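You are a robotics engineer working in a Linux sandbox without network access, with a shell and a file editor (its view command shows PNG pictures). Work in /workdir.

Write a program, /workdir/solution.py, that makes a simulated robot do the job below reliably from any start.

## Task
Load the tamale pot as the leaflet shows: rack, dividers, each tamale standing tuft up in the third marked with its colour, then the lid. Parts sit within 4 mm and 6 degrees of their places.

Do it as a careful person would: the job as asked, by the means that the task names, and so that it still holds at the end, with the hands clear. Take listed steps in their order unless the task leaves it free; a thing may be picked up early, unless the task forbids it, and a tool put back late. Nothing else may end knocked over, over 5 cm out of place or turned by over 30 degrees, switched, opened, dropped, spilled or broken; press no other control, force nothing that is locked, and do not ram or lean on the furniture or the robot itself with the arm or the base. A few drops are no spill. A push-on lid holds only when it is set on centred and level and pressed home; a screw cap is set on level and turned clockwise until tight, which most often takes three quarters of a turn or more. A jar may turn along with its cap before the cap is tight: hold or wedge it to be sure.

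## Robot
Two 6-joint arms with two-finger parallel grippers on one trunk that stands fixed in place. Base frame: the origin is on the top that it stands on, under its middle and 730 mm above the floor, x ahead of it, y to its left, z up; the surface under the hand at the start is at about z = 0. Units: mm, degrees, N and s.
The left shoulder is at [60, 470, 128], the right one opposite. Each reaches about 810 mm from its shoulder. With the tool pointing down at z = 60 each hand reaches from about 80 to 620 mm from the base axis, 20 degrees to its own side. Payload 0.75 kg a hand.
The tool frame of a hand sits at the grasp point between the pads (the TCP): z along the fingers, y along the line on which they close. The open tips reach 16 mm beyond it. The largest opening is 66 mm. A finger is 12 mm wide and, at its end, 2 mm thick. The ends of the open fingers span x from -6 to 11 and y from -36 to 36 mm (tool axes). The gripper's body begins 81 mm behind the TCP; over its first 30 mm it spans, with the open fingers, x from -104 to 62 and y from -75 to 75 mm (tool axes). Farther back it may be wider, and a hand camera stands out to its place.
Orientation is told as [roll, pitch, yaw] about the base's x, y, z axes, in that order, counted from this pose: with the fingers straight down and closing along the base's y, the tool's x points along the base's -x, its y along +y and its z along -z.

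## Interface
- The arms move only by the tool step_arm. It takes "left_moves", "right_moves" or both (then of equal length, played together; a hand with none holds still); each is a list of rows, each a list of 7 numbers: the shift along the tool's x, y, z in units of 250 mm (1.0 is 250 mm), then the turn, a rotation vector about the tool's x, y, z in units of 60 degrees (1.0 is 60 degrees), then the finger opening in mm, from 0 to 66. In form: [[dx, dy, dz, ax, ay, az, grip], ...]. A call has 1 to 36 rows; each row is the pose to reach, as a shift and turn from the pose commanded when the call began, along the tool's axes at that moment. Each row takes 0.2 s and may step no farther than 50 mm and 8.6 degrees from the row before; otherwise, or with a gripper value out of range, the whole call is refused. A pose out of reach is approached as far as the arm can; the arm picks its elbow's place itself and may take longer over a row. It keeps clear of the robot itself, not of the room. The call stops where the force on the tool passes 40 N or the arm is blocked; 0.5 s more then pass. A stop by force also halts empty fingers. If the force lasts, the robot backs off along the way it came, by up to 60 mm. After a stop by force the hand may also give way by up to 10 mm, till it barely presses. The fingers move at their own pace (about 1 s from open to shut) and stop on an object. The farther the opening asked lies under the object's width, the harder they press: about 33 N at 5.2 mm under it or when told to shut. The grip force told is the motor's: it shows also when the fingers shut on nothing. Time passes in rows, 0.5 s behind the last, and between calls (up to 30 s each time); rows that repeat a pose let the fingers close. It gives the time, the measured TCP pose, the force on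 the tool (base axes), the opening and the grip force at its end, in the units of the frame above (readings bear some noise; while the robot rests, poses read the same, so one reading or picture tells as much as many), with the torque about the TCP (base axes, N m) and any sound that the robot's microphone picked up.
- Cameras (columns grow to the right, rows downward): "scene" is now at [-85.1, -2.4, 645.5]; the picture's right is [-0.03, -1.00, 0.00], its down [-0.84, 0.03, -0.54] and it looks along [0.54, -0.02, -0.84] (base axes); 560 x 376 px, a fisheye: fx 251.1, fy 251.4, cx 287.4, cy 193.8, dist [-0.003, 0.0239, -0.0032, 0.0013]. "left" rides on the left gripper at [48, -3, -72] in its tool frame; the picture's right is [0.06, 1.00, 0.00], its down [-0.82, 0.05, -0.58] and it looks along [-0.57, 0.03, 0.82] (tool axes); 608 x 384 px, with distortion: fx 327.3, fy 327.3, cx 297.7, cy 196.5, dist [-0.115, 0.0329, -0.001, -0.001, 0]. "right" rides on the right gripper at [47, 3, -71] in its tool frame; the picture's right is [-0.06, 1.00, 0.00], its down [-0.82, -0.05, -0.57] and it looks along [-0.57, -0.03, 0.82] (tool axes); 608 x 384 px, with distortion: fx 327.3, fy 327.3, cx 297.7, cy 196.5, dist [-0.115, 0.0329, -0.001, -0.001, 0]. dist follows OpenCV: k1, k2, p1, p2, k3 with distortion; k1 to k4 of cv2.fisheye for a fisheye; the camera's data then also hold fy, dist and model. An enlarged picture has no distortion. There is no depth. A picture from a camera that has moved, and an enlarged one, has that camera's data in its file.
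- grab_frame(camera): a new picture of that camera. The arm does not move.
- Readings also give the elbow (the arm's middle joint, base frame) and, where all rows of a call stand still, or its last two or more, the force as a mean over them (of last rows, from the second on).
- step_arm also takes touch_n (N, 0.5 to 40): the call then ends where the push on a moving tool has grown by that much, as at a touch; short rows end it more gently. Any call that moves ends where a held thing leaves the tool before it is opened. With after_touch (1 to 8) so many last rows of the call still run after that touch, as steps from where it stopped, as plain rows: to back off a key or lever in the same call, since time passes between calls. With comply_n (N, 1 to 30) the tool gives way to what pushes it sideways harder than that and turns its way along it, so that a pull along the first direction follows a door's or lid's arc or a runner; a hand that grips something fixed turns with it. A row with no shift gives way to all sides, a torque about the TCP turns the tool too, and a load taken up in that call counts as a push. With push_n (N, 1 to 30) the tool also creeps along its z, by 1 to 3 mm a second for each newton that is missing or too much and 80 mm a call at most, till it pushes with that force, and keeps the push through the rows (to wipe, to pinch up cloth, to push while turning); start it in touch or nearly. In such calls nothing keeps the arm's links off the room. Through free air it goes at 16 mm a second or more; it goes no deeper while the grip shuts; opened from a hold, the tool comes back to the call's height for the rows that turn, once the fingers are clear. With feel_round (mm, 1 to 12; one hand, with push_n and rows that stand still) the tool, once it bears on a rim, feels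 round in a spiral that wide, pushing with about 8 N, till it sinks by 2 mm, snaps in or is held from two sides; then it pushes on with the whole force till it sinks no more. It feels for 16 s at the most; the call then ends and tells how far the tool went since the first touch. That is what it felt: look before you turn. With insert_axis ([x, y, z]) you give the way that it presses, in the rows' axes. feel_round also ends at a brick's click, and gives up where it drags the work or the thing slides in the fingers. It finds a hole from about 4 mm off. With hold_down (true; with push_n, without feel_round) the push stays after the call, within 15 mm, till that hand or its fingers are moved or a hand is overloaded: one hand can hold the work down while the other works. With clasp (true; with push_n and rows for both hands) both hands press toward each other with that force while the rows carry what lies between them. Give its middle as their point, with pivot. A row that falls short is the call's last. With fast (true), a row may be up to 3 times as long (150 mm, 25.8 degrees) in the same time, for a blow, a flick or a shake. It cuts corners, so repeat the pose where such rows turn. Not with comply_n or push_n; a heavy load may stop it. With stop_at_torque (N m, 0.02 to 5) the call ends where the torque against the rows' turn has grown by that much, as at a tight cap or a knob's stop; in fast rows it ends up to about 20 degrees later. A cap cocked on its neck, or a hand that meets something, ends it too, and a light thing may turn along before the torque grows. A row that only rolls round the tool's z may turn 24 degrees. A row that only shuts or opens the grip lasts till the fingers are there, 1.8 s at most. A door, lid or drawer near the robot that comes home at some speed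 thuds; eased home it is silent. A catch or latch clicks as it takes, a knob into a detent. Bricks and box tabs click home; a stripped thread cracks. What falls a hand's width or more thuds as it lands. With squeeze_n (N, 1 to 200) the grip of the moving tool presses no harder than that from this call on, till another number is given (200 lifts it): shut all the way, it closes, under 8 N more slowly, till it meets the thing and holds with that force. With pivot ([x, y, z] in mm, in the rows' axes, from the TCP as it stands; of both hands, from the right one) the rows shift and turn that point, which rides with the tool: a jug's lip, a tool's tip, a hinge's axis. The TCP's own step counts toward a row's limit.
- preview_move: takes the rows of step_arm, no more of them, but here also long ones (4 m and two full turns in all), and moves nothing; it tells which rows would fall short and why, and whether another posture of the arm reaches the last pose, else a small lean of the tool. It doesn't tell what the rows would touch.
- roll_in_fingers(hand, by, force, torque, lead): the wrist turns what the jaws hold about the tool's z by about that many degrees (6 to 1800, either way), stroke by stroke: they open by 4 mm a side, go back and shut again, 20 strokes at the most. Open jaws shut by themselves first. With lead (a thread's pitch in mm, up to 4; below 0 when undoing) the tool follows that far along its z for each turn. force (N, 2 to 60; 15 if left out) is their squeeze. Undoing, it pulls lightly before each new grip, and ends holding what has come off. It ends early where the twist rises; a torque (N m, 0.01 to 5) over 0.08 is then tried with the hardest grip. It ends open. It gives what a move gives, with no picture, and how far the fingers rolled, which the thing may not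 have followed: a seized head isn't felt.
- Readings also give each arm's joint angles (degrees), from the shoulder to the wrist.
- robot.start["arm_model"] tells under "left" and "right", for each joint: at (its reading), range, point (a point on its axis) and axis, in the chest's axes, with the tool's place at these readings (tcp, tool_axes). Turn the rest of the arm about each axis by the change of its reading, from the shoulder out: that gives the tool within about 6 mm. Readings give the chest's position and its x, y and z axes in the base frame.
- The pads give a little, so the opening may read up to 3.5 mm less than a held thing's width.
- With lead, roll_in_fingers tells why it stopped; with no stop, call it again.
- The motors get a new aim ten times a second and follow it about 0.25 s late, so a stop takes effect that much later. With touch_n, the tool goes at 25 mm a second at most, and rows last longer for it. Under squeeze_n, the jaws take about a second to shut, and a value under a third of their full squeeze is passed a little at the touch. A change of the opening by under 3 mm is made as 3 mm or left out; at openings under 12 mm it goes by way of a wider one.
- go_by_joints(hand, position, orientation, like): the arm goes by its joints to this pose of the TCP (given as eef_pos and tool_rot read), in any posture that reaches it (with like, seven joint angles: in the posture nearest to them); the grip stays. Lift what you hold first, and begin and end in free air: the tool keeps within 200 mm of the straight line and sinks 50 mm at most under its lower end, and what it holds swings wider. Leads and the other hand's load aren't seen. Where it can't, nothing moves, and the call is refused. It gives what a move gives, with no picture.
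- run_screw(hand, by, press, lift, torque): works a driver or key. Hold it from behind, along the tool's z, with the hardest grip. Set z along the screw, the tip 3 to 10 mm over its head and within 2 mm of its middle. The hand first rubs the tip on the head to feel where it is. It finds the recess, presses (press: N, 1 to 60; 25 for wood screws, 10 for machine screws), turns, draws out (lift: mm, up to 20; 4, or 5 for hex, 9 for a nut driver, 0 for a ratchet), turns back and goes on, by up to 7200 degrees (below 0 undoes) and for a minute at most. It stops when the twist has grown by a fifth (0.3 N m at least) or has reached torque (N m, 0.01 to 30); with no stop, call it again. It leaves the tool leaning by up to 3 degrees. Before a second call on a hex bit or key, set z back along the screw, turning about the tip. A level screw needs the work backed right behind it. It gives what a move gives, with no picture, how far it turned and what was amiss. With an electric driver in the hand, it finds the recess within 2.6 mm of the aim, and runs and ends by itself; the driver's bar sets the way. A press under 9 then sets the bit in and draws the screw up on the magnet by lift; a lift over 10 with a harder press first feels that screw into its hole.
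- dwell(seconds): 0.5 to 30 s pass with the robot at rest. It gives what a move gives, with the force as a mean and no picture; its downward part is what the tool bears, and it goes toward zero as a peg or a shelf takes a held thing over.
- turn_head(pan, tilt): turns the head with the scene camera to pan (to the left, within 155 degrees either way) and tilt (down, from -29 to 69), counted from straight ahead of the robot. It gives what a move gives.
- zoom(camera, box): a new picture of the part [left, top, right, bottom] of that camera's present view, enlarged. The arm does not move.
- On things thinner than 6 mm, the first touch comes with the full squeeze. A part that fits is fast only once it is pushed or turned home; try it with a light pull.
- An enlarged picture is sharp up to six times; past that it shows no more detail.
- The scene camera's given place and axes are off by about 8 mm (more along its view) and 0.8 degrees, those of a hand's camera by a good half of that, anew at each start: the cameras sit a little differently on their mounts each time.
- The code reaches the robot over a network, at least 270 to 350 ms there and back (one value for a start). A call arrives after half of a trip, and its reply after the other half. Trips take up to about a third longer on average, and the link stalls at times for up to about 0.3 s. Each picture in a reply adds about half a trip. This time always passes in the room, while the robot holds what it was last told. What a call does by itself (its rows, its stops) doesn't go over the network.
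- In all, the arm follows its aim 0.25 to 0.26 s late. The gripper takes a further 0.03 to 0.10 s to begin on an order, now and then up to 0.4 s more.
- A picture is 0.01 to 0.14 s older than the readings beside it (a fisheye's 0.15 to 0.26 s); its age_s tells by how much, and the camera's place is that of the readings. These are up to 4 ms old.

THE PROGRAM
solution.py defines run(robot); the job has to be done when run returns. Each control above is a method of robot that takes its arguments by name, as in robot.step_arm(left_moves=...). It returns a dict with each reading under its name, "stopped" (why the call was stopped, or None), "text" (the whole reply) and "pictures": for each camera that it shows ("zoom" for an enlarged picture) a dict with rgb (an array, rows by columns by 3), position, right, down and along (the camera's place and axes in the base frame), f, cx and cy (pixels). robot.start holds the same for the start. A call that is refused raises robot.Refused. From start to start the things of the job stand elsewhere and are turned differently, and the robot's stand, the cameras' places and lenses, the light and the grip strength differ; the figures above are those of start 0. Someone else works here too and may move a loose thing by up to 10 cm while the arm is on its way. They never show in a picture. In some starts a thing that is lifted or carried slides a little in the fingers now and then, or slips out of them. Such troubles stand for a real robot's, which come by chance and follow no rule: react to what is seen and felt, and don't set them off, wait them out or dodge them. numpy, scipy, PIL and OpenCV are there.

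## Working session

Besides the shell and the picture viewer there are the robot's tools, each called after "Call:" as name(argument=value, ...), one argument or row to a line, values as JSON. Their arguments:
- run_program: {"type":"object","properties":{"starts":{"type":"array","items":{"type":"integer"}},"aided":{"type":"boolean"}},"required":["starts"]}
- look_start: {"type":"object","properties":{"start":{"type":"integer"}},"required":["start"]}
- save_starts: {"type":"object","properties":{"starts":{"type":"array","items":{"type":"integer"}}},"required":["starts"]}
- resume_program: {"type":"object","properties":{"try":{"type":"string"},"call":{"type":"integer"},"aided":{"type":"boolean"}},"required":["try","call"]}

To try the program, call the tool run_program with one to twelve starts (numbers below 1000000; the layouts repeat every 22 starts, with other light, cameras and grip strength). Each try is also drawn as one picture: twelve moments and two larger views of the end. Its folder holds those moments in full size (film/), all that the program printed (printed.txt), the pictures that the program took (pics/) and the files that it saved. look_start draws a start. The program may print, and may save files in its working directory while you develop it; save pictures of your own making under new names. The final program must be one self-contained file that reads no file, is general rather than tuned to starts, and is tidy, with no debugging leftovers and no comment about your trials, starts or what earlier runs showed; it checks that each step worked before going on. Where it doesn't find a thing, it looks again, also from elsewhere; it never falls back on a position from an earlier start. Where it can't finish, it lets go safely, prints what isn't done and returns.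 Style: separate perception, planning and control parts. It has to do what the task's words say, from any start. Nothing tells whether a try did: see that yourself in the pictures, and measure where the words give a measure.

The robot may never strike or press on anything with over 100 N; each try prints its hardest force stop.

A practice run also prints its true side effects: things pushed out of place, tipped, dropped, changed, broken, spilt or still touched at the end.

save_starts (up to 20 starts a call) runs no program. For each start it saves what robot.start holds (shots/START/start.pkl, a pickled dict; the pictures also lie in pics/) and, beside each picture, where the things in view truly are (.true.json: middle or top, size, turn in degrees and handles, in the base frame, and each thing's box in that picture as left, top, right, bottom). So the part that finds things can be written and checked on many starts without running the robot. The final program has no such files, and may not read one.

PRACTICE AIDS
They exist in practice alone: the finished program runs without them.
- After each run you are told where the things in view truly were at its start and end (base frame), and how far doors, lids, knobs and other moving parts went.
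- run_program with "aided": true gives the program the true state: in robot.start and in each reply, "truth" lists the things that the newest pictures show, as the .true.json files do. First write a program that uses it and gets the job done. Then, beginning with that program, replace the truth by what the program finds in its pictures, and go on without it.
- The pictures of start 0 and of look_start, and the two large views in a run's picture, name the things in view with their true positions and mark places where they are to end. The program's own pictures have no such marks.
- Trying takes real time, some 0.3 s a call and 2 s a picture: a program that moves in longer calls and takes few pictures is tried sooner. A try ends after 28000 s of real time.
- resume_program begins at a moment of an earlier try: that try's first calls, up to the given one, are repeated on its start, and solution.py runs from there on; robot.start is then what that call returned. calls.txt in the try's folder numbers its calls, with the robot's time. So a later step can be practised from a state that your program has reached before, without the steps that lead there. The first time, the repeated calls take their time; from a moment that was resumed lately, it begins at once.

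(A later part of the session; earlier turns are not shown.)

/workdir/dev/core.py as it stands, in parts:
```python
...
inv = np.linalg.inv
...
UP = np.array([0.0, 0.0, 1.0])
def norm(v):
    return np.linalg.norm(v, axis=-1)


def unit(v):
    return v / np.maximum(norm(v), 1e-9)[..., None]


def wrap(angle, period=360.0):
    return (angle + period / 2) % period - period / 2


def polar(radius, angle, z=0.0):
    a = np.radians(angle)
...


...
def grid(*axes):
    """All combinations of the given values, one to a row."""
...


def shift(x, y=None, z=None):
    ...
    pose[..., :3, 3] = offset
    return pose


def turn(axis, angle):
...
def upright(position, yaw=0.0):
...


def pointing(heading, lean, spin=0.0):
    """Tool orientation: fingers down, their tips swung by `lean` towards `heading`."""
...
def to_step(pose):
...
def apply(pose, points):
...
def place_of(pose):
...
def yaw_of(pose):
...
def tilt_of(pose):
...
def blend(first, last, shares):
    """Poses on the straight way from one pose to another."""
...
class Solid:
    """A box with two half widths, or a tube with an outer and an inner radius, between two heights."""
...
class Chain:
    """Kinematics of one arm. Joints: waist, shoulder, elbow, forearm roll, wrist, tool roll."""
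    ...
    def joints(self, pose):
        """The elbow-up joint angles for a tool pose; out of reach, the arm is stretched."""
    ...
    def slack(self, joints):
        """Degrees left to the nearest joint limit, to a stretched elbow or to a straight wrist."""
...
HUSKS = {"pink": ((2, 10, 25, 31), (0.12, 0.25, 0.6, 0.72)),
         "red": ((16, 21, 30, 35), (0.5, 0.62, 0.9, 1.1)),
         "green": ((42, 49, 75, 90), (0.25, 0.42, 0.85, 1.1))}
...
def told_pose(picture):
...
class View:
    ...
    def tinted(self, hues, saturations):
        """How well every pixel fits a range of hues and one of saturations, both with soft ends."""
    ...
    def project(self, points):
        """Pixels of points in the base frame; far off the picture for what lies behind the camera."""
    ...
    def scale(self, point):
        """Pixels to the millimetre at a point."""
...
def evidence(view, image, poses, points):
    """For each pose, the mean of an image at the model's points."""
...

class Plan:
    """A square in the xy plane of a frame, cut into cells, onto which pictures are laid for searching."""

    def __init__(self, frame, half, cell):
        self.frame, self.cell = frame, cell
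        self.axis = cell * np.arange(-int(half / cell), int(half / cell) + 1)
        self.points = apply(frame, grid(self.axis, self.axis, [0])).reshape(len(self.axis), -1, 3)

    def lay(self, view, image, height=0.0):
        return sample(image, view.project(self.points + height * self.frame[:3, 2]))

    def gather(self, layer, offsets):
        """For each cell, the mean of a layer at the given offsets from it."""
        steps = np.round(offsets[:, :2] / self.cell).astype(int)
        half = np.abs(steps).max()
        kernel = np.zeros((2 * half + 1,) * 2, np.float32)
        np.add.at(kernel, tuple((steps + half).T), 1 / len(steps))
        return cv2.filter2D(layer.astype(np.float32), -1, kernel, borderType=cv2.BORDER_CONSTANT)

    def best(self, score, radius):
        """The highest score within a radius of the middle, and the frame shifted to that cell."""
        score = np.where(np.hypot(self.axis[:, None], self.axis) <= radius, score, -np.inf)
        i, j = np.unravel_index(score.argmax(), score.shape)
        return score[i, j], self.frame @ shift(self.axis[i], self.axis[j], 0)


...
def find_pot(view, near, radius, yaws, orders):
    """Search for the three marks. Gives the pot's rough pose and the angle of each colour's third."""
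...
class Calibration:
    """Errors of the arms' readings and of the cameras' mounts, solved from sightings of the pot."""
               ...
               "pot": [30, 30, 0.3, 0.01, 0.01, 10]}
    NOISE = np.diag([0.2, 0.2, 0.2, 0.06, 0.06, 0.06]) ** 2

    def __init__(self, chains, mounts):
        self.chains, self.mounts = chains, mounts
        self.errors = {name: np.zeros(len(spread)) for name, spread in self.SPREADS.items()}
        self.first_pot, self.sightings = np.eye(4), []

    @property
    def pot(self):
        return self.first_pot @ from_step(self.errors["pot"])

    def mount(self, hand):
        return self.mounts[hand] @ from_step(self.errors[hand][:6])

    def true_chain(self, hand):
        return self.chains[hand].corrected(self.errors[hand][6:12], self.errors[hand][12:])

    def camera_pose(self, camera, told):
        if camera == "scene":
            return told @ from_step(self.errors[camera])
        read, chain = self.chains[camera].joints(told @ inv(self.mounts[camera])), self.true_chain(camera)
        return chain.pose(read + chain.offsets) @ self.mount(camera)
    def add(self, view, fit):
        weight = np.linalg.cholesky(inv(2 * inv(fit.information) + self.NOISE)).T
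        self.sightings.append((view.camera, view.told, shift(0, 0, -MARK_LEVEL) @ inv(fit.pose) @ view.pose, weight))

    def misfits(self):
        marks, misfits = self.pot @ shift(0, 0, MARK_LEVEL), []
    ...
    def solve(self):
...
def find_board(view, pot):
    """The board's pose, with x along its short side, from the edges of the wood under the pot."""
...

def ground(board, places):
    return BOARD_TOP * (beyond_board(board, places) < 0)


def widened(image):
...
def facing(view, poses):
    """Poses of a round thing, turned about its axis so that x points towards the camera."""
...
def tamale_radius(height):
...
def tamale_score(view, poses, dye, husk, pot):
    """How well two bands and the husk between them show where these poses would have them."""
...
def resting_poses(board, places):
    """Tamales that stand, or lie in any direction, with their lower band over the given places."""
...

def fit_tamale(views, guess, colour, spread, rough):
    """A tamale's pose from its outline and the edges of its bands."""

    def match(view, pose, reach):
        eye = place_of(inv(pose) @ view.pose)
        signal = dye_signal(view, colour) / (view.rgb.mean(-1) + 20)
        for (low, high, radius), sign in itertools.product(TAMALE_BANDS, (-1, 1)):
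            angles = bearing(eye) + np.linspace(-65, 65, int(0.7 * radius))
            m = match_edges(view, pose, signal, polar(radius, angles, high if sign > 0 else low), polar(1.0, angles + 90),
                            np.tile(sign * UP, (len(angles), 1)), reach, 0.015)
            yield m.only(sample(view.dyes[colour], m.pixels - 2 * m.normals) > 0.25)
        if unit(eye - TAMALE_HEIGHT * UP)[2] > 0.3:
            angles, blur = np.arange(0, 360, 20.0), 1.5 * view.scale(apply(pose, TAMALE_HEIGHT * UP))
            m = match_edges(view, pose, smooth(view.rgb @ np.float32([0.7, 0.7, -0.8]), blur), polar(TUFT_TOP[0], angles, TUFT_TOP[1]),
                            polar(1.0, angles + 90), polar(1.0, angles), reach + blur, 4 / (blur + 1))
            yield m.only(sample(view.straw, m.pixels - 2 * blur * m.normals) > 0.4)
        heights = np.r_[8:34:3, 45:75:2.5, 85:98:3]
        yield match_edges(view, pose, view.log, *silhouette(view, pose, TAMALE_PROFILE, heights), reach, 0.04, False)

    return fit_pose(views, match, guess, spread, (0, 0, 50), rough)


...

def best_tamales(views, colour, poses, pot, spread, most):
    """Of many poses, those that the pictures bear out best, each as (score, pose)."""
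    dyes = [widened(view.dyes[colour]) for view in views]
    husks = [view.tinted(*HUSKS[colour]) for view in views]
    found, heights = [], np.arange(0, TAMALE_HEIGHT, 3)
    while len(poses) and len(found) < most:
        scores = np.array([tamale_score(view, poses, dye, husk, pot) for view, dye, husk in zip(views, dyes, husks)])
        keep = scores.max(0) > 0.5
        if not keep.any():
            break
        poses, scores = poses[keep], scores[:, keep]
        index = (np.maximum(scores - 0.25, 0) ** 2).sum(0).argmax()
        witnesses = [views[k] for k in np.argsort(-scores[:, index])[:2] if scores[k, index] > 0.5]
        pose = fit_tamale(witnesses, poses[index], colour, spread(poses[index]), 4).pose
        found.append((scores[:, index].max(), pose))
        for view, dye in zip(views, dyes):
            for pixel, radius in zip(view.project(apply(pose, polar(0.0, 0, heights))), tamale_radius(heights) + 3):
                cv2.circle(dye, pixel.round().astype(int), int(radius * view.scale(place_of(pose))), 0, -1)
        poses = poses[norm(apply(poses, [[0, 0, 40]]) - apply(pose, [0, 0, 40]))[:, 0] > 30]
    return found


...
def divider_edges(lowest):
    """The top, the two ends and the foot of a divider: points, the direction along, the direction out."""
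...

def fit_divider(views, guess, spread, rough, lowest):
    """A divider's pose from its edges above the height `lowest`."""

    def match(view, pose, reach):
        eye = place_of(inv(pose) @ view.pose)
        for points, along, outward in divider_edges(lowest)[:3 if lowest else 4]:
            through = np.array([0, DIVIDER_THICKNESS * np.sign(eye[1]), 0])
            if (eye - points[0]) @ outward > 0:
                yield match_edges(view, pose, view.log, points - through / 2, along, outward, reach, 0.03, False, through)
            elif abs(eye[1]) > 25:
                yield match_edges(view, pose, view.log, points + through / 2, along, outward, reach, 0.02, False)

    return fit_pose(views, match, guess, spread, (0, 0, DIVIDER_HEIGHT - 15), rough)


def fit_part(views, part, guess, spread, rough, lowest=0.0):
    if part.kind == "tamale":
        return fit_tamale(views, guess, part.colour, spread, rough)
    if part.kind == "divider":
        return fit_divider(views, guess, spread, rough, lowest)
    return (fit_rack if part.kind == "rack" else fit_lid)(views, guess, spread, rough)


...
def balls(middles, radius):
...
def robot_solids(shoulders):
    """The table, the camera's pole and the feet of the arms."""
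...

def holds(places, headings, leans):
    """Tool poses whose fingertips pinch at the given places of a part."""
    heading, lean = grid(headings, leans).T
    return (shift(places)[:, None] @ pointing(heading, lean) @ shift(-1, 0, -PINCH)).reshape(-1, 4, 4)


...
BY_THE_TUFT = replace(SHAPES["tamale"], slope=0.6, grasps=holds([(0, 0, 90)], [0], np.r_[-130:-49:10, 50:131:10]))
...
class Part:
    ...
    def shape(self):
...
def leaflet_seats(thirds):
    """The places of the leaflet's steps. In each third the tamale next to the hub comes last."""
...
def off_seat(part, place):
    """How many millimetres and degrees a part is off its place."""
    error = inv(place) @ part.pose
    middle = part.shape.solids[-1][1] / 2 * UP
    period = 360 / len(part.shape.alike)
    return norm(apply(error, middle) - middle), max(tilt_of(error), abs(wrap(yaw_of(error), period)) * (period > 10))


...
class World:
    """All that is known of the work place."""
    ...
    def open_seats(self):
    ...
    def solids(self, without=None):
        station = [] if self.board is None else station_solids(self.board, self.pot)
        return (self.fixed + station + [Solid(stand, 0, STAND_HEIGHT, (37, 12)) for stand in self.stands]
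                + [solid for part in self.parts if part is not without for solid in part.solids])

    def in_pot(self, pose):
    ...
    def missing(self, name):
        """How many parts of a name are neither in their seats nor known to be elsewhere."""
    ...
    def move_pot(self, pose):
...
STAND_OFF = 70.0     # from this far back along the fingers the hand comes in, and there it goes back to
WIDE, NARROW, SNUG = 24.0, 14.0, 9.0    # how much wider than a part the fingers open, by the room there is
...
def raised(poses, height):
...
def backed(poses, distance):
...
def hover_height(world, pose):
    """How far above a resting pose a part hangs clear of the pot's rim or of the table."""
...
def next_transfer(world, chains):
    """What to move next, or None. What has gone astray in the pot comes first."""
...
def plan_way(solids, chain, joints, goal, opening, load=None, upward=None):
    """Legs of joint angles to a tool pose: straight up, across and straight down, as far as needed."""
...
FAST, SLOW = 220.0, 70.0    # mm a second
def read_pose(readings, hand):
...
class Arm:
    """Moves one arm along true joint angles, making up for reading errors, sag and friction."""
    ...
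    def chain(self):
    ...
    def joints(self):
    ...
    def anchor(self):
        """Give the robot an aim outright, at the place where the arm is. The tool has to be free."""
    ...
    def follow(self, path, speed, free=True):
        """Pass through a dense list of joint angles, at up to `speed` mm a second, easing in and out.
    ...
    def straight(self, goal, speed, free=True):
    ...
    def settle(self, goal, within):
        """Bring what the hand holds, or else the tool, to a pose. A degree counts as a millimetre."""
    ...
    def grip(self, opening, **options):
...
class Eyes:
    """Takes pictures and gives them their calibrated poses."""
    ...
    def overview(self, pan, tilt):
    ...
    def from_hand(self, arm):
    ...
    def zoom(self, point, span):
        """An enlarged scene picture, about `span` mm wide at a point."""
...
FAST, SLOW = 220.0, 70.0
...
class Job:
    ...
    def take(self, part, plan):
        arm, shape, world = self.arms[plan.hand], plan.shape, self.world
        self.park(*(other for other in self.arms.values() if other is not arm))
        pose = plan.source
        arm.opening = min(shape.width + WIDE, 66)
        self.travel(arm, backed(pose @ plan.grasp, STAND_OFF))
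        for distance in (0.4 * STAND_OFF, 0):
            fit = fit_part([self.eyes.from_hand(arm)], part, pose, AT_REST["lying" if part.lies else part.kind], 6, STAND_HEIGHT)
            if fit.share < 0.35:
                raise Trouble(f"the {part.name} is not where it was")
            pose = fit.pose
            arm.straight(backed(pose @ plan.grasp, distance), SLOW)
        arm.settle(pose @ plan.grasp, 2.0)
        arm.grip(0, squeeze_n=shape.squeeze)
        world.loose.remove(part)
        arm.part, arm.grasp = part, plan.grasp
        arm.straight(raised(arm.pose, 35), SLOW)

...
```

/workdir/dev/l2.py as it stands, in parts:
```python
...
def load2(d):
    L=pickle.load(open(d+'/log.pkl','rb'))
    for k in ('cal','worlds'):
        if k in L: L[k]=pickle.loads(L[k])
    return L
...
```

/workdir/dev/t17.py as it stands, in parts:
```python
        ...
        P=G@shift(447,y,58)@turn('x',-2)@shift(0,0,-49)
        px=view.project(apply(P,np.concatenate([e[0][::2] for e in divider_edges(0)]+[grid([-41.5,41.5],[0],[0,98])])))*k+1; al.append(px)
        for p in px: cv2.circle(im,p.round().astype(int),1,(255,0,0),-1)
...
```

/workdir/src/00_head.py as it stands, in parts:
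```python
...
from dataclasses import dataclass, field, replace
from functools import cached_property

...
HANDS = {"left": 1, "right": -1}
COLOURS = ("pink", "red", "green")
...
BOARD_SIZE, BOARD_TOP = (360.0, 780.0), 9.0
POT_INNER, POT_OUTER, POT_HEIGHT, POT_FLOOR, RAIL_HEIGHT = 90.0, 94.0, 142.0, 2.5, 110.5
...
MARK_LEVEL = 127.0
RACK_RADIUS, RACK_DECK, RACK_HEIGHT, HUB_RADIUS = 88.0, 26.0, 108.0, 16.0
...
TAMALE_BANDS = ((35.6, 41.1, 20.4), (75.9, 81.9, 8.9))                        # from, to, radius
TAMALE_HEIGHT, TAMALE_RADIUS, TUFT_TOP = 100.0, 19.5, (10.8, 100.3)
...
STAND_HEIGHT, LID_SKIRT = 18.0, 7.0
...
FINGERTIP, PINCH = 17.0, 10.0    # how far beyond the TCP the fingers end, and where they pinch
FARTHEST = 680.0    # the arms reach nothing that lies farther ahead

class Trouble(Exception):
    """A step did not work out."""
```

```bash
cd /workdir && export OMP_NUM_THREADS=1 && python3 - <<'E'
def sub(f,a,b,n=1):
    s=open(f).read(); assert a in s,(f,a); open(f,'w').write(s.replace(a,b,n))
sub('src/26_parts.py','''def fit_divider(views, guess, spread, rough, lowest):
    """A divider's pose from its edges above the height `lowest`."""''','''def fit_divider(views, guess, spread, rough):
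    """A divider's pose from its edges."""''')
sub('src/26_parts.py','divider_edges(lowest)[:3 if lowest else 4]','divider_edges(0)')
s=open('src/26_parts.py').read()
s=s[:s.index('def fit_part')]+'''# The least share and number of matches with which a part counts as seen.
SEEN = {"rack": (0.5, 20), "divider": (0.5, 12), "tamale": (0.38, 18), "lid": (0.5, 20)}


def fit_part(views, part, guesses, spread, rough, screens):
    """The pose near one of the guesses that the pictures bear out best, or None.

    `screens` are solids that may hide the part. A good fit from the first guess ends the search.
    """
    fit = {"rack": fit_rack, "divider": fit_divider, "lid": fit_lid, "tamale": partial(fit_tamale, colour=part.colour)}[part.kind]
    (share, support), fits = SEEN[part.kind], []
    for view in views:
        view.screens = screens
    for guess in guesses:
        fits.append(fit(views, guess, spread, rough))
        if fits[0].share > share + 0.12 and fits[0].support >= support:
            break
    fits = [found for found in fits if found.share >= share and found.support >= support]
    return max(fits, key=lambda found: found.support * found.share).pose if fits else None


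'''
open('src/26_parts.py','w').write(s)
sub('src/24_tamale.py','def fit_tamale(views, guess, colour, spread, rough):','def fit_tamale(views, guess, spread, rough, colour):')
sub('src/24_tamale.py','fit_tamale(witnesses, poses[index], colour, spread(poses[index]), 4)','fit_tamale(witnesses, poses[index], spread(poses[index]), 4, colour)')
sub('src/00_head.py','import cached_property','import cached_property, partial')
sub('src/40_shapes.py','''        return (self.fixed + station + [Solid(stand, 0, STAND_HEIGHT, (37, 12)) for stand in self.stands]
                + [solid''','''        return (self.fixed + station + list(map(stand_solid, self.stands))
                + [solid''')
sub('src/40_shapes.py','def holds(','''def stand_solid(pose):
    """The stand of a divider."""
    return Solid(pose, 0, STAND_HEIGHT, (37, 12))


def holds(''')
E
rm src/80_job.py
cat > src/70_rig.py <<'E'
class Rig:
    """The arms and the eyes, and what is known of the work place."""

    def __init__(self, robot):
        start = robot.start
        chains = {hand: Chain(start["arm_model"][hand], np.array(start["chest position"])) for hand in HANDS}
        mounts = {hand: inv(read_pose(start, hand)) @ told_pose(start["pictures"][hand]) for hand in HANDS}
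        self.calibration = Calibration(chains, mounts)
        self.arms = {hand: Arm(robot, hand, self.calibration) for hand in HANDS}
        self.eyes = Eyes(robot, self.calibration)
        self.world = World(robot_solids([chain.shoulder for chain in chains.values()]))

    @property
    def chains(self):
        return {hand: arm.chain for hand, arm in self.arms.items()}

    def way(self, arm, goal):
        load = upward = None
        if arm.part:
            spheres = arm.part.shape.balls
            load, upward = balls(apply(inv(arm.grasp), spheres[:, :3]), spheres[:, 3]), arm.grasp[2, :3]
        return plan_way(self.world.solids(), arm.chain, arm.joints, goal, max(arm.width, arm.opening), load, upward)

    def travel(self, arm, goal):
        if not arm.anchored:
            arm.anchor()
        legs = self.way(arm, goal)
        if legs is None:
            raise Trouble(f"the {arm.name} arm finds no free way")
        for leg in legs:
            arm.follow(leg[1:], FAST)

    def park(self, but=None):
        """Bring the hands high to the sides, out of each other's way and out of the picture."""
        for hand, arm in self.arms.items():
            goal = shift(300, HANDS[hand] * 560, 340) @ pointing(HANDS[hand] * 20, 10)
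            if arm is not but and norm(place_of(arm.pose - goal)) > 60:
                self.travel(arm, goal)

    def look(self, arm, point, heading, lean, spin, distance):
        """A picture of a point from a hand that stays above all things, or None where it cannot get."""
        side = HANDS[arm.name]
        tool = pointing(-side * heading, lean, -side * spin)
        goal = shift(point - apply(tool @ self.calibration.mount(arm.name), np.array([0, -0.3, 1]) * distance)) @ tool
        goal[2, 3] = max(goal[2, 3], 225)
        if arm.chain.slack(arm.chain.joints(goal)) < 0 or self.way(arm, goal) is None:
            return None
        self.park(but=arm)
        self.travel(arm, goal)
        return self.eyes.from_hand(arm)


E
cat > src/80_scout.py <<'E'
# ======================================================================================
# The job: finding out how things stand
# ======================================================================================

# Looks from a hand: heading, lean and spin of the tool, and the camera's distance.
MARK_LOOKS = ((60, 15, 0, 230), (60, 12, 65, 190), (60, 12, -65, 190), (85, 35, -20, 240), (35, 35, 20, 240),
              (60, 25, 0, 150), (60, 28, 100, 230), (60, 28, -100, 230))
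INSIDE_LOOKS = ((60, 10, 75, 170), (60, 28, 0, 170), (60, 10, -75, 170))
TILES = grid([90, 290, 490], [-390, -130, 130, 390], [40])    # the middles of enlarged pictures of the table
# How far a part may be from where it is thought to be, along and about its own axes.
AT_REST = {"rack": [4, 4, 3, 2, 2, 2], "divider": [1.5, 3, 2, 1.5, 0.3, 1], "lid": [4, 4, 2.5, 1, 1, 0.1],
           "tamale": [4, 4, 2, 0.5, 0.5, 0.1], "lying": [2.5, 4, 4, 4, 1.5, 0.1]}
IN_HAND = {"rack": [3, 3, 3, 4, 4, 2], "divider": [4, 1.5, 4, 1.5, 4, 1], "lid": [3, 3, 3, 4, 4, 0.1],
           "tamale": [3, 3, 3, 4, 4, 0.1]}
IN_SEAT = {"rack": [3, 3, 3, 3, 3, 2], "divider": [2, 3, 3, 3, 3, 2], "lid": [3, 3, 3, 3, 3, 0.1],
           "tamale": [3, 3, 2, 3, 3, 0.1]}


class Scout:
    """Looks at the work place and keeps the knowledge of it up to date."""

    def __init__(self, rig):
        self.rig, self.world, self.eyes, self.calibration = rig, rig.world, rig.eyes, rig.calibration

    def locate_pot(self):
        world = self.world
        orders = [dict(zip(COLOURS, (180, 60 * side, -60 * side))) for side in (1, -1)]
        for pan, tilt in ((0, 64), (0, 55), (25, 60), (-25, 60)):
            wide = self.eyes.overview(pan, tilt)
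            pot, world.thirds = find_pot(wide, (330, 0), 250, np.arange(0, 360, 10), orders)
            if pot is not None:
                view = self.eyes.zoom(apply(pot, MARK_LEVEL * UP), 270)
                fit = self.sight_pot(view, pot, 30)
                if fit:
                    break
        else:
            raise Trouble("the pot is not to be seen")
        self.calibration.first_pot = upright([*place_of(fit.pose)[:2], BOARD_TOP], yaw_of(fit.pose))
        self.calibration.add(view, fit)
        world.pot = self.calibration.pot
        world.board = find_board(self.eyes.placed(wide), world.pot)
        world.seats = leaflet_seats(world.thirds)

    def sight_pot(self, view, guess, radius):
        """The pot's fit in a view whose own pose is in doubt, or None."""
        if radius:
            guess = find_pot(view, place_of(guess), radius, yaw_of(guess) + np.arange(-12, 13, 3), [self.world.thirds])[0]
        fit = None if guess is None else fit_pot([view], guess, self.world.thirds, [20, 20, 20, 5, 5, 5], 8 if radius else 5)
        return fit if fit and fit.support > 30 else None

    def calibrate(self):
        """Look at the pot's marks with each hand from several postures. Gives the views."""
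        views = []
        for arm in self.rig.arms.values():
            seen = 0
            for look in MARK_LOOKS:
                view = self.rig.look(arm, apply(self.world.pot, MARK_LEVEL * UP), *look)
                fit = view and self.sight_pot(view, self.calibration.pot, 0 if seen else 60)
                if fit:
                    seen += 1
                    self.calibration.add(view, fit)
                    views.append(view)
            if seen < 4:
                raise Trouble(f"the {arm.name} hand does not see the pot's marks")
        self.world.pot = self.calibration.pot
        return views

    def track_pot(self, search=False):
        """Follow the pot if it has shifted, or with `search` if it stands elsewhere. Gives the view used."""
        world = self.world
        guess = world.pot
        if search:
            yaws = yaw_of(world.pot) + np.arange(-45, 46, 3)
            found = find_pot(self.eyes.zoom(apply(guess, MARK_LEVEL * UP), 460), place_of(guess), 130, yaws, [world.thirds])[0]
            guess = guess if found is None else found
        view = self.eyes.zoom(apply(guess, MARK_LEVEL * UP), 270)
        view.screens = [solid for part in world.parts if part.kind == "lid" for solid in part.solids]
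        fit = fit_pot([view], guess, world.thirds, [3, 3, 0.05, 0.01, 0.01, 2], 5)
        if fit.support > 25:
            world.move_pot(fit.pose)
        elif not search:
            return self.track_pot(search=True)
        return view

    # ---- outside the pot

    def survey(self, hand_views=()):
        """Find the parts that are not in the pot."""
        world = self.world
        self.rig.park()
        world.board = find_board(self.eyes.placed(self.eyes.scene), self.calibration.pot)
        world.loose = [part for part in world.loose if world.in_pot(part.pose)]
        tiles = [self.eyes.zoom(middle, 380) for middle in TILES]
        self.find_rack(tiles)
        self.find_lid(tiles)
        self.find_dividers(tiles)
        self.find_tamales(tiles)
        self.find_tamales(tiles + [self.eyes.placed(view) for view in hand_views])
        for hand, point in (("right", apply(shift(place_of(world.pot)), [140, -50, 40])), ("left", apply(shift(place_of(world.pot)), [140, 50, 40]))):
            if any(world.missing(f"{colour} tamale") for colour in COLOURS):
                views = [self.rig.look(self.rig.arms[hand], point, heading, 25, spin, 260) for heading, spin in ((35, 0), (60, 50))]
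                self.find_tamales(tiles + list(filter(None, views)))

    def confirm(self, kind, guess, spread, screens=()):
        """Enlarge the place of a likely part, and note the part if it is there."""
        part = Part(kind, guess)
        view = self.eyes.zoom(apply(guess, part.middle), 250)
        part.pose = fit_part([view], part, [guess], spread, 5, self.world.solids() + list(screens))
        if part.pose is not None and not self.world.in_pot(part.pose):
            self.world.loose.append(part)
            return True
        return False

    def find_rack(self, tiles):
        if self.world.missing("rack"):
            found = [find_rack(view, shift(*middle[:2], 6), 170, np.arange(0, 120, 4)) for view, middle in zip(tiles, TILES)]
            any(self.confirm("rack", pose, [6, 6, 5, 5, 5, 3]) for pose in ranked(found, 0.05)[:3])

    def find_lid(self, tiles):
        if self.world.missing("lid"):
            found = [find_lid(view, shift(*middle[:2], BOARD_TOP), 170) for view, middle in zip(tiles, TILES)]
            any(self.confirm("lid", pose, [8, 8, 3, 3, 3, 0.1]) for pose in ranked(found, 0.6)[:3])

    def find_dividers(self, tiles):
        world = self.world
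        if world.missing("divider"):
            found = [entry for view, middle in zip(tiles, TILES) for entry in find_dividers(view, world.board, middle, 190)]
            for pose in ranked(found, 0.7):
                new = all(norm(place_of(pose - part.pose)) > 40 for part in world.loose) and not world.in_pot(pose)
                if new and world.missing("divider") and self.confirm("divider", pose, [4, 4, 0.3, 2, 0.3, 1], [stand_solid(pose)]):
                    world.stands = [stand for stand in world.stands if norm(place_of(stand - pose)) > 30] + [world.loose[-1].pose]

    def find_tamales(self, views):
        world = self.world
        for colour in COLOURS:
            if world.missing(f"{colour} tamale"):
                known = [part.pose for part in world.parts if part.colour == colour]
                found = find_tamales(views, colour, world.pot, world.board, known, world.missing(f"{colour} tamale"))
                world.loose += [Part("tamale", pose, colour) for pose in found]

    # ---- inside the pot

    def inspect(self):
        """See what is in the pot and whether it sits right. What does not is counted as loose."""
        world = self.world
        self.rig.park()
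        world.loose = [part for part in world.loose if not world.in_pot(part.pose)]
        due = [seat for seat in world.seats if seat.part or seat in world.open_seats and seat.visits]
        scene = self.track_pot(search=True)
        if not due or due[-1].kind == "lid" and self.examine(due.pop(), [scene]):
            return
        looks = [self.rig.look(self.rig.arms["right"], apply(world.pot, 110 * UP), *look) for look in INSIDE_LOOKS]
        for seat in due[len(due) > 1:]:
            self.examine(seat, [scene, *filter(None, looks)])

    def examine(self, seat, views):
        """Note whether a part is in its seat or askew near it. Gives whether it was seen at all."""
        world, place = self.world, self.world.pot @ seat.pose
        part, seat.part = Part(seat.kind, place, seat.colour), None
        part.pose = fit_part(views, part, near_seat(views[0], seat.kind, place), IN_SEAT[seat.kind], 6, world.solids())
        if part.pose is None:
            return False
        distance, angle = off_seat(part, place)
        if distance < (4 if seat.visits < 2 else 6) and angle < 6:
            seat.part = part
        else:
            world.loose.append(part)
        return True


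E
cat > src/90_job.py <<'E'
# ======================================================================================
# The job: moving the parts
# ======================================================================================

# The stops on a part's way down into its seat: how far it is drawn in from the wall, and its height.
DESCENTS = {"rack": ((0, 125), (0, 107), (0, 93), (0, 76)), "divider": ((3, 124), (3, 104), (0, 90), (0, 74)),
            "tamale": ((0, 122), (0, 72), (0, 35)), "lid": ((0, 14),)}
ONTO_TABLE = ((0, 15),)
PRESS = 2.0    # how far below its resting place a part is aimed


class Handler:
    """Carries out transfers."""

    def __init__(self, rig, scout):
        self.rig, self.scout, self.world, self.eyes = rig, scout, rig.world, rig.eyes
        self.plan = self.seen_grasp = None

    def transfer(self, plan):
        self.plan, arm = plan, self.rig.arms[plan.hand]
        self.rig.park(but=arm)
        arm.opening = plan.opening
        self.rig.travel(arm, backed(plan.source @ plan.grasp, STAND_OFF))
        self.scout.track_pot()
        self.take(arm, plan)
        if plan.shape is BY_THE_TUFT:
            self.pull(arm, plan)
        else:
            arm.straight(raised(arm.pose, float(hover_height(self.world, plan.source))), SLOW)
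            self.put(arm, plan)
        self.release(arm)
        self.check(arm, plan)

    def take(self, arm, plan):
        """Close in on the part under the eye of the hand's camera, and grip it."""
        part, world, start = plan.part, self.world, arm.pose
        spread = IN_SEAT[part.kind] if world.in_pot(part.pose) else AT_REST["lying" if part.lies else part.kind]
        try:
            for distance in (0.4 * STAND_OFF, 0):
                seen = fit_part([self.eyes.from_hand(arm)], part, [plan.source], spread, 6, world.solids(part))
                if seen is None:
                    raise Trouble(f"the {part.name} is not where it was")
                plan.source = seen
                arm.straight(backed(seen @ plan.grasp, distance), SLOW)
            arm.settle(plan.source @ plan.grasp, 1.8)
            arm.grip(0, squeeze_n=plan.shape.squeeze)
            if not max(plan.shape.width - 7, 0.3) < arm.width < plan.shape.width + 5:
                raise Trouble(f"the fingers did not get hold of the {part.name}")
        except Trouble:
            world.failed.append(plan.source @ plan.grasp)
            arm.grip(plan.opening)
            arm.straight(start, SLOW)
            raise
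        world.loose.remove(part)
        arm.part, arm.grasp = part, inv(plan.source) @ arm.pose

    def holds(self, arm):
        return arm.width > max(self.plan.shape.width / 2 - 1, 0.3)

    def pull(self, arm, plan):
        tool = shift(place_of(plan.target @ plan.grasp - arm.pose) * [1, 1, 0]) @ arm.pose
        for goal in (raised(arm.pose, 6), raised(tool, 6), tool):
            arm.straight(goal, SLOW, free=False)

    def see_load(self, arm, views):
        """The grasp as the pictures show it."""
        part, pose = arm.part, arm.held_pose
        if not self.holds(arm):
            raise Trouble(f"the {part.name} has slipped out of the fingers")
        slides = shift(0, 0, PINCH) @ turn("y", [0, -12, 12, -24, 24]) @ shift(0, 0, -PINCH)
        guesses = [raised(arm.pose @ slide @ inv(arm.grasp), -drop) for drop in (0, 9) for slide in slides]
        seen = fit_part(views, part, guesses, IN_HAND[part.kind], 7, self.world.solids())
        return None if seen is None else inv(seen) @ arm.pose

    def measure_load(self, arm):
        """Measure how the part sits in the fingers, and note how the hand's camera alone sees it."""
        views = [self.eyes.zoom(apply(arm.held_pose, 20 * UP), 270), self.eyes.from_hand(arm)]
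        grasp = self.see_load(arm, views)
        if grasp is None:
            raise Trouble(f"the {arm.part.name} does not sit in the fingers as it should")
        arm.grasp = grasp
        self.seen_grasp = self.see_load(arm, views[1:])

    def has_slid(self, arm):
        grasp = self.see_load(arm, [self.eyes.from_hand(arm)])
        if grasp is None or self.seen_grasp is None:
            return False
        slide = to_step(self.seen_grasp @ inv(grasp))
        return norm(slide[:3]) > 6 or norm(slide[3:5]) > 5

    def target(self, plan):
        """Where the part is to go, with the pot as it stands now."""
        if not plan.seat:
            return plan.target
        place = self.world.pot @ plan.seat.pose
        return min(place @ plan.shape.alike, key=lambda pose: norm(pose[:3, 0] - plan.target[:3, 0]))

    def put(self, arm, plan):
        """Bring the part over its place, measure it there and lower it; where it catches, begin anew."""
        world, part = self.world, plan.part
        hover = float(hover_height(world, plan.target)) + 5
        for _ in range(4):
            above = raised(self.target(plan), hover)
            self.rig.travel(arm, self.showing(arm, above) @ arm.grasp)
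            self.measure_load(arm)
            if part.kind == "divider":
                self.rig.travel(arm, above @ arm.grasp)
            if self.lower(arm, self.target(plan), DESCENTS[part.kind] if plan.seat else ONTO_TABLE):
                return
            arm.straight(raised(arm.pose, place_of(above - arm.held_pose)[2]), SLOW, free=False)
            self.scout.track_pot()
        raise Trouble(f"the {part.name} does not go into its place")

    def showing(self, arm, pose):
        """A pose near the given one in which the scene camera sees a divider's face."""
        if arm.part.kind != "divider" or abs(pose[0, 1]) > 0.5:
            return pose
        middle = shift(place_of(self.world.pot))
        return min(middle @ turn("z", [-60, 60]) @ inv(middle) @ pose,
                   key=lambda turned: np.abs(arm.chain.joints(turned @ arm.grasp)[3:]).sum())

    def lower(self, arm, target, stops):
        """Lower the part stop by stop. Gives whether it came down without catching or sliding."""
        inwards = unit(place_of(self.world.pot - target) * [1, 1, 0])
        for inset, height in (*stops, (0, -PRESS)):
            goal = shift(inset * inwards + height * UP) @ target
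            arm.straight(goal @ arm.grasp, SLOW, free=height > 0)
            lag = place_of(arm.held_pose)[2] - max(place_of(goal)[2], place_of(target)[2])
            if lag > 8 or lag > 4.5 and arm.force[2] > 7:
                return False
            if height > 0:
                arm.settle(goal, 1.5)
                if self.has_slid(arm):
                    return False
        return True

    def release(self, arm):
        """Open the fingers just enough, and back away along them."""
        part = arm.part
        arm.grip(arm.width + SNUG)
        part.pose, arm.part, arm.grasp = arm.held_pose, None, np.eye(4)
        self.world.loose.append(part)
        arm.straight(backed(arm.pose, 0.4 * STAND_OFF), SLOW, free=False)
        arm.opening = max(arm.opening, self.plan.opening)
        arm.straight(backed(arm.pose, 0.6 * STAND_OFF), FAST)

    def check(self, arm, plan):
        """See that the part has stayed where it was put."""
        world, part, place = self.world, plan.part, self.target(plan)
        spread = IN_SEAT[part.kind] if plan.seat else AT_REST["lying" if part.lies else part.kind]
        guess = place if plan.shape is not BY_THE_TUFT else part.pose
        seen = fit_part([self.eyes.from_hand(arm)], part, [guess], spread, 6, world.solids(part))
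        if seen is None:
            raise Trouble(f"the {part.name} is not seen where it was put")
        part.pose = seen
        if plan.seat:
            distance, angle = off_seat(part, place)
            if distance > 7 or angle > 7:
                raise Trouble(f"the {part.name} does not sit right")
            world.loose.remove(part)
            part.pose, plan.seat.part = blend(place, seen, [0.5])[0], part

    def let_go(self):
        """Empty the hand: what it still holds goes back to where it came from."""
        arm = self.plan and self.rig.arms[self.plan.hand]
        if not arm or not arm.part:
            return
        if not self.holds(arm):
            arm.part, arm.grasp = None, np.eye(4)
            return
        source = self.plan.source
        if self.plan.shape is not BY_THE_TUFT:
            self.rig.travel(arm, raised(source, float(hover_height(self.world, source))) @ arm.grasp)
            with contextlib.suppress(Trouble):
                self.measure_load(arm)
            for height in (25, 15, 5, -PRESS):
                arm.straight(raised(source, height) @ arm.grasp, SLOW, free=False)
                if place_of(arm.held_pose - source)[2] > height + 6:
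                    break
        self.release(arm)


class Job:
    """Takes the leaflet's steps in their order, and looks anew after each setback."""

    MOST_SETBACKS, MOST_TRANSFERS = 12, 60

    def __init__(self, robot):
        self.rig = Rig(robot)
        self.world, self.scout = self.rig.world, Scout(self.rig)
        self.handler = Handler(self.rig, self.scout)
        self.transfers = 0

    def begin(self):
        self.rig.park()
        self.scout.locate_pot()
        self.scout.survey(self.scout.calibrate())

    def resume(self):
        self.handler.let_go()
        self.scout.inspect()
        self.scout.survey()

    def load(self):
        """Fill the open seats. The contents are inspected before the lid goes on, and the lid after."""
        world = self.world
        while world.open_seats:
            plan = next_transfer(world, self.rig.chains)
            self.transfers += 1
            if plan is None or self.transfers > self.MOST_TRANSFERS:
                raise Trouble(f"no {world.open_seats[0].name} is within reach")
            if plan.seat:
                plan.seat.visits += 1
            self.handler.transfer(plan)
            if plan.seat and all(seat.kind == "lid" for seat in world.open_seats):
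                self.scout.inspect()

    def run(self):
        for _ in range(self.MOST_SETBACKS):
            try:
                (self.resume if self.world.parts else self.begin)()
                self.load()
                break
            except Trouble as trouble:
                print("Setback:", trouble)
        for step in (self.handler.let_go, self.rig.park):
            with contextlib.suppress(Trouble):
                step()
        left = [seat.name for seat in self.world.seats if not seat.part] if self.world.seats else ["everything"]
        print("Not done, not in place: " + ", ".join(left) if left else "Done: the pot is loaded and the lid is on.")


def run(robot):
    Job(robot).run()
E
python3 - <<'E'
def sub(f,a,b,n=1):
    s=open(f).read(); assert a in s,(f,a); open(f,'w').write(s.replace(a,b,n))
sub('src/22_pot.py','''        self.sightings.append((view.camera, view.told, shift(0, 0, -MARK_LEVEL) @ inv(fit.pose) @ view.pose, weight))
''','''        self.sightings.append((view.camera, view.told, shift(0, 0, -MARK_LEVEL) @ inv(fit.pose) @ view.pose, weight))
        self.solve()
''')
sub('src/40_shapes.py','''    @property
    def solids(self):
        return [Solid(self.pose''','''    @property
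    def middle(self):
        return self.shape.solids[-1][1] / 2 * UP

    @property
    def solids(self):
        return [Solid(self.pose''')
sub('src/40_shapes.py','''    error = inv(place) @ part.pose
    middle = part.shape.solids[-1][1] / 2 * UP
    period = 360 / len(part.shape.alike)
    return norm(apply(error, middle) - middle),''','''    error, period = inv(place) @ part.pose, 360 / len(part.shape.alike)
    return norm(apply(error, part.middle) - part.middle),''')
s=open('src/24_tamale.py').read()
s=s[:s.index('def best_tamales')]+'''def best_tamales(views, colour, poses, pot, spread, known, most):
    """Of many poses, those that the pictures bear out best, apart from the tamales already known."""
    dyes = [widened(view.dyes[colour]) for view in views]
    husks = [view.tinted(*HUSKS[colour]) for view in views]
    found, fresh, heights = [], known, np.arange(0, TAMALE_HEIGHT, 3)
    while len(found) < most:
        for pose in fresh:
            poses = poses[norm(apply(poses, [[0, 0, 40]]) - apply(pose, [0, 0, 40]))[:, 0] > 30]
            for view, dye in zip(views, dyes):
                for pixel, radius in zip(view.project(apply(pose, polar(0.0, 0, heights))), tamale_radius(heights) + 3):
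                    cv2.circle(dye, pixel.round().astype(int), int(radius * view.scale(place_of(pose))), 0, -1)
        scores = np.array([tamale_score(view, poses, dye, husk, pot) for view, dye, husk in zip(views, dyes, husks)])
        keep = scores.max(0) > 0.5
        if not keep.any():
            break
        poses, scores = poses[keep], scores[:, keep]
        index = (np.maximum(scores - 0.25, 0) ** 2).sum(0).argmax()
        witnesses = [views[k] for k in np.argsort(-scores[:, index])[:2] if scores[k, index] > 0.5]
        fresh = [fit_tamale(witnesses, poses[index], spread(poses[index]), 4, colour).pose]
        found += fresh
    return found


def find_tamales(views, colour, pot, board, known, most):
    """The poses of further tamales of one colour that rest on the board or the table."""
    plan, poses = Plan(shift(300, 0, 33), 700, 3.0), []
    allowed = (norm((plan.points - place_of(pot))[..., :2]) > POT_OUTER + 12) & (beyond_table(plan.points) < 0)
    band = polar(TAMALE_BANDS[0][2], np.array([-50, 0, 50]), np.mean(TAMALE_BANDS[0][:2]))
    for view in views:
        dye, husk = widened(view.dyes[colour]), view.tinted(*HUSKS[colour])
        likely = plan.lay(view, dye * (cv2.dilate(husk, np.ones((13, 13))) > 0.5)) > 0.5
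        some = resting_poses(board, plan.points[ndimage.maximum_filter(likely, 19) & allowed])
        some = some[evidence(view, dye, facing(view, some), band) > 0.25]
        poses.append(some[tamale_score(view, some, dye, husk, pot) > 0.5])
    return best_tamales(views, colour, np.concatenate(poses), pot, resting_spread, known, most)


'''
s=s.replace('def ground(board','''def beyond_table(places):
    """How far places lie outside that part of the table which the arms reach."""
    return (np.abs(places[..., :2] - np.mean(TABLE, 1)) - np.ptp(TABLE, axis=1) / 2).max(-1)


def ground(board''')
open('src/24_tamale.py','w').write(s)
sub('src/00_head.py','FARTHEST = 680.0    # the arms reach nothing that lies farther ahead','TABLE = ((-130.0, 680.0), (-620.0, 620.0))    # the range of x and of y in which parts are sought')
sub('src/20_view.py','class Plan:','''def ranked(found, least):
    """Of pairs of a score and a pose, the poses that reach a least score, the best first."""
    return [pose for score, pose in sorted(found, key=lambda entry: -entry[0]) if score > least]


class Plan:''')
sub('src/26_parts.py','# The least share','''def near_seat(view, kind, place):
    """Poses from which to seek a part that should be at a place in the pot but may sit askew."""
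    yield place
    if kind == "rack":
        yield from ranked([find_rack(view, shift(0, 0, height) @ place, 20, np.arange(0, 120, 3))
                           for height in (0, RAIL_HEIGHT - RACK_DECK, POT_HEIGHT - RACK_DECK)], 0.03)
    elif kind == "lid":
        yield from ranked([find_lid(view, shift(0, 0, LID_SKIRT / 2) @ place, 90)], 0.5)
    elif kind == "divider":
        yield from shift(0, 0, np.arange(10, 91, 10)) @ place
    else:
        for radius, tilt in ((8, 0), (0, 10), (0, 20)):
            yield from place @ turn("z", np.arange(0, 360, 60)) @ shift(radius, 0, 0) @ turn("y", tilt)


# The least share''')
E
cat > dev/harness.py <<'E'


# ---- development harness (not part of the final program) ----
import pickle, time, traceback, os, sys, builtins
LOG = dict(views=[], fits=[], moves=[], worlds=[])
np.set_printoptions(suppress=True, linewidth=220, precision=1)
_out = None
def dbg(*a):
    print(*a, file=_out, flush=True)
class Spy:
    def __init__(self, robot):
        self._r = robot; self.start = robot.start; self.Refused = robot.Refused; self.truth = []; self.n = 0; self.clock = 0; self.last = robot.start
    def __getattr__(self, name):
        f = getattr(self._r, name)
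        def call(**kw):
            self.n += 1
            try: r = f(**kw)
            except self.Refused as e:
                dbg('   [call %d %s refused: %s]' % (self.n, name, str(e)[:200])); raise
            if 'clock' in r: self.clock = r['clock']; self.last = r
            if r.get('pictures'):
                self.truth = r.get('truth') or []
                for k, p in r['pictures'].items():
                    q = dict(p); ok, q['rgb'] = cv2.imencode('.jpg', p['rgb'][..., ::-1], [cv2.IMWRITE_JPEG_QUALITY, 95, cv2.IMWRITE_JPEG_SAMPLING_FACTOR, cv2.IMWRITE_JPEG_SAMPLING_FACTOR_444])
                    LOG['views'].append(dict(n=self.n, camera=kw.get('camera'), kind=k, pic=q, truth=r.get('truth'), width={h: self.last[h + '_grip_width'] for h in ('left', 'right')}))
            if r.get('stopped'): dbg('   [call %d stopped: %s]' % (self.n, r['stopped']))
            for line in r['text'].split('\n'):
                if any(w in line for w in ('sound', 'heard', 'microphone', 'short')): dbg('   [call %d: %s]' % (self.n, line[:200]))
            return r
        return call
POT_TRUE = upright([332, -2, 9], 0)
MID = dict(rack=54, divider=49, tamale=50, lid=21.5)
def vs_truth(rig, spy, part, pose):
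    Q = POT_TRUE @ inv(rig.calibration.pot) @ pose; c = apply(Q, [0, 0, MID[part.kind]])
    T = [t for t in spy.truth if t['name'].endswith(part.kind) and (part.colour or '') in t['name']]
    if not T: return 'at %s no truth' % c
    t = min(T, key=lambda t: norm(c - t['centre']))
    yaw = '' if part.kind in ('tamale', 'lid') else ' dyaw %.1f' % wrap(yaw_of(Q) - t['yaw'] - (90 if part.kind == 'rack' else 0), 120 if part.kind == 'rack' else 180)
    return 'true %s err %s tilt %.1f/%s%s' % (np.array(t['centre']), c - t['centre'], tilt_of(Q), t['tilt'], yaw)
def wrap_method(cls, name, after=None, before=None):
    f = getattr(cls, name)
    def g(self, *a, **k):
        if before: before(self, *a, **k)
        r = f(self, *a, **k)
        if after: after(self, r, *a, **k)
        return r
    setattr(cls, name, g)
def plain(x):
    if isinstance(x, (list, tuple)): return type(x)(plain(y) for y in x)
    if isinstance(x, dict): return {k: plain(v) for k, v in x.items()}
    if isinstance(x, Seat): return dict(kind=x.kind, colour=x.colour, pose=x.pose, part=plain(x.part), visits=x.visits)
    if hasattr(x, '__dict__'): return dict(_cls=type(x).__name__, **{k: plain(v) for k, v in x.__dict__.items()})
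    return x
_run = run
def run(robot):
    global _out, fit_part, fit_pose, fit_pot
    _out = open('debug.txt', 'w'); spy = Spy(robot); LOG['start'] = {k: v for k, v in robot.start.items() if k != 'pictures'}
    J = []; LAST = []
    def at(): return '#%d %.0fs' % (spy.n, spy.clock)
    wrap_method(Rig, '__init__', lambda self, r, *a: J.append(self))
    def placed(self, view, *a):
        if not hasattr(view, 'index'): view.index = len(LOG['views']) - 1
        LOG['views'][view.index]['pose'] = view.pose
    wrap_method(Eyes, 'placed', placed)
    def hand(self, view, arm): LOG['views'][view.index]['hidden'] = cv2.imencode('.png', view.hidden)[1]; LOG['views'][view.index]['tool'] = arm.pose
    wrap_method(Eyes, 'from_hand', hand)
    old, old_pose, old_pot = fit_part, fit_pose, fit_pot
    def fit_pose(*a):
        LAST.append(old_pose(*a)); return LAST[-1]
    def fit_pot(views, guess, *a):
        f = old_pot(views, guess, *a)
        if sys._getframe(1).f_code.co_name != 'sight_pot': dbg(at(), '  pot v%d %d %.2f' % (views[0].index, f.support, f.share), to_step(inv(J[0].calibration.pot) @ f.pose)[[0, 1, 5]])
        return f
    def fit_part(views, part, guesses, spread, rough, screens):
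        LAST.clear(); used = []
        def gs():
            for g in guesses: used.append(g); yield g
        pose = old(views, part, gs(), spread, rough, screens); m = shift(0, 0, MID[part.kind]); guess = used[0]
        f = next((f for f in LAST if f.pose is pose), None) or max(LAST, key=lambda f: f.support * f.share)
        caller = sys._getframe(1).f_code.co_name
        if caller == 'see_load': caller = sys._getframe(2).f_code.co_name + str(len(views))
        LOG['fits'].append(dict(n=spy.n, views=[v.index for v in views], kind=part.kind, colour=part.colour, guess=guess, spread=spread, rough=rough, pose=f.pose, ok=pose is not None, share=f.share, support=f.support,
                                pot=J[0].calibration.pot, caller=caller, screens=[(s.pose.astype(np.float32), s.low, s.high, s.halves, s.outer, s.inner) for s in screens]))
        dbg(at(), '  fit%d' % (len(LOG['fits']) - 1), caller, part.name, '%s%d %.2f x%d' % ('' if pose is not None else 'NONE ', f.support, f.share, len(used)), 'd', to_step(inv(guess @ m) @ f.pose @ m), vs_truth(J[0], spy, part, f.pose))
        return pose
    def surveyed(self, r, *a, **k):
        LOG['cal'] = plain(self.calibration); LOG['worlds'].append((spy.n, plain(self.world))); F = POT_TRUE @ inv(self.calibration.pot)
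        dbg(at(), 'SURVEY', '; '.join('%s %s%s' % (p.name, np.round(apply(F @ p.pose, p.middle)).astype(int), ' lies' if tilt_of(p.pose) > 20 else '') for p in self.world.loose), 'MISSING', {s.name for s in self.world.seats if self.world.missing(s.name)} or '-')
    wrap_method(Scout, 'survey', surveyed)
    wrap_method(Scout, 'inspect', lambda self, r: dbg(at(), 'INSPECTED', ''.join('x' if s.part else '.' for s in self.world.seats), [p.name for p in self.world.loose if self.world.in_pot(p.pose)]))
    wrap_method(Handler, 'transfer', None, lambda self, plan: dbg(at(), 'TAKE', plan.part.name, plan.hand, 'PULL' if plan.shape is BY_THE_TUFT else '', 'cost %.1f lean %.0f' % (plan.cost, 180 - tilt_of(plan.grasp)), np.round(place_of(plan.source)), '->', np.round(place_of(plan.target))))
    wrap_method(Handler, 'lower', lambda self, r, *a: r or dbg(at(), 'RETRY'))
    wrap_method(Arm, 'grip', lambda self, r, *a, **k: dbg(at(), '  grip', '%.0f' % a[0], k, 'width', self.width, 'force', spy.last[self.name + '_grasp_force']))
    wrap_method(Arm, 'straight', lambda self, r, goal, *a, **k: dbg(at(), '    straight z %.0f' % goal[2, 3], 'miss', place_of(self.pose - goal), to_step(self.pose @ inv(goal))[3:], 'w', self.width, 'F', self.force))
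    wrap_method(Arm, 'follow', lambda self, r, path, speed, free=True: LOG['moves'].append(dict(n=spy.n, hand=self.name, path=(path - self.chain.offsets)[[0, max(len(path) - 2, 0), -1]], aim=self.read_chain.joints(self.aim), read=self.read, bias=self.bias.copy(), free=free, load=self.part and self.part.kind, force=self.force)))
    wrap_method(Rig, 'travel', lambda self, r, arm, goal, *a, **k: dbg(at(), '    travel', arm.name, np.round(place_of(goal)), 'miss', place_of(arm.pose - goal), 'w', arm.width))
    real = builtins.print
    def echo(*a, **k):
        if 'file' not in k: real(at(), '!!', *a, file=_out, flush=True)
        real(*a, **k)
    globals()['print'] = echo
    try:
        (work if 'work' in globals() else _run)(spy)
    except Exception:
        dbg(traceback.format_exc()); real(traceback.format_exc()[-600:])
    finally:
        dbg(at(), 'end')
        with open('log.pkl', 'wb') as f: pickle.dump(LOG, f)
E
sed -i "s/^    for k in ('cal','worlds'):/    for k in ('cal','worlds') if isinstance(L.get('cal'),bytes) else ():/" dev/l2.py
dev/build.sh none; python3 -m pyflakes dev/core.py 2>&1 | head; cd dev; (python3 p1.py q $(seq 22 32) > /tmp/a.txt & python3 p1.py q $(seq 33 43) > /tmp/b.txt; wait); cat /tmp/a.txt /tmp/b.txt
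```

```text
python3.13: No module named pyflakes
22 green tamale right PULL cost 7.0 lean  50 roll 10 op 45 [ 126. -336.   20.] 7.4 -> [  80. -297.   20.] 11.4 70  0.5 0.1
22 green tamale right stand cost 3.2 lean  45 roll 0 op 63 [  80. -297.   20.] 9.4 -> [210. 200.   9.] 30.0 6 NOWAY 1.2 0.7
22 done 17 moves 9s worst 8.9
23 pink tamale  right lay cost 7.3 lean  90 roll 0 op 63 [ 549. -340.   19.] 9.0 -> [ 290. -330.   28.] 9.5 42/8 53 0.6 0.1
23 green tamale right stand cost 6.3 lean  55 roll 10 op 63 [135. -96.  20.] 3.4 -> [210. 200.   9.] 30.0 53/18 NOWAY 1.5 1.1
23 green tamale right PULL cost 7.3 lean  50 roll 10 op 45 [ 202. -423.   19.] 6.4 -> [ 302. -423.   19.] 10.4 24/68  0.5 0.4
23 done 19 moves 12s worst 8.8
24 done 14 moves 11s worst 8.8
25 done 15 moves 10s worst 9.2
26 done 15 moves 9s worst 8.8
27 done 15 moves 7s worst 8.8
28 done 15 moves 6s worst 8.8
29 done 16 moves 10s worst 8.9
30 done 16 moves 11s worst 8.7
31 done 15 moves 9s worst 8.8
32 green tamale right stand cost 3.4 lean  45 roll 0 op 63 [ 123. -138.   20.] 9.4 -> [210. 200.   9.] 30.0 62 NOWAY 1.3 0.7
32 done 15 moves 9s worst 8.8
33 done 15 moves 9s worst 9.1
34 green tamale right lay cost 9.5 lean 125 roll 10 op 63 [ 122. -309.   20.] 3.4 -> [ 253. -255.   28.] 8.4 39 17 0.9 0.1
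34 done 16 moves 8s worst 9.5
35 red tamale   right lay cost 7.2 lean  90 roll 0 op 63 [ 543. -352.   19.] 9.0 -> [ 290. -330.   28.] 9.5 43 41 0.5 0.1
35 red tamale   right stand cost 4.6 lean  50 roll 0 op 63 [ 290. -330.   28.] 7.7 -> [ 210. -300.    9.] 30.0 83/13 NOWAY 1.0 0.3
35 green tamale right lay cost 9.6 lean  90 roll 10 op 63 [ 230. -416.   19.] 3.4 -> [ 333. -255.   28.] 9.5 48 42 0.9 0.1
35 done 18 moves 9s worst 9.6
36 done 15 moves 6s worst 8.7
37 green tamale right stand cost 3.4 lean  45 roll 0 op 63 [ 121. -136.   20.] 9.4 -> [210. 200.   9.] 30.0 62/7 NOWAY 1.3 0.9
37 pink tamale  right PULL cost 8.3 lean  50 roll 10 op 45 [ 207. -428.   19.] 3.3 -> [ 253. -467.   19.] 10.4 31/59  0.5 0.4
37 done 19 moves 11s worst 8.8
38 green tamale right stand cost 3.6 lean  45 roll 0 op 63 [ 128. -112.   19.] 8.4 -> [210. 200.   9.] 30.0 61/12 NOWAY 1.1 0.8
38 done 15 moves 8s worst 8.8
39 red tamale   left  seat cost 8.6 lean  35 roll 0 op 45 [470.   0.   9.] 2.6 -> [393.  24.  38.] 2.8 23 NOWAY 0.5 0.1
39 red tamale   right PULL cost 6.2 lean  50 roll 0 op 45 [ 214. -416.   19.] 8.6 -> [ 244. -468.   19.] 10.4 61  0.5 0.0
39 done 17 moves 8s worst 8.7
40 done 14 moves 8s worst 8.8
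41 done 15 moves 7s worst 8.7
42 green tamale right stand cost 3.3 lean  45 roll 0 op 63 [ 129. -139.   20.] 9.4 -> [210. 200.   9.] 30.0 61/8 NOWAY 1.4 0.8
42 done 15 moves 10s worst 8.8
43 red tamale   right stand cost 3.3 lean  45 roll 0 op 63 [ 123. -251.   20.] 9.4 -> [210. 200.   9.] 30.0 65 NOWAY 1.2 0.8
43 done 16 moves 10s worst 9.1
```

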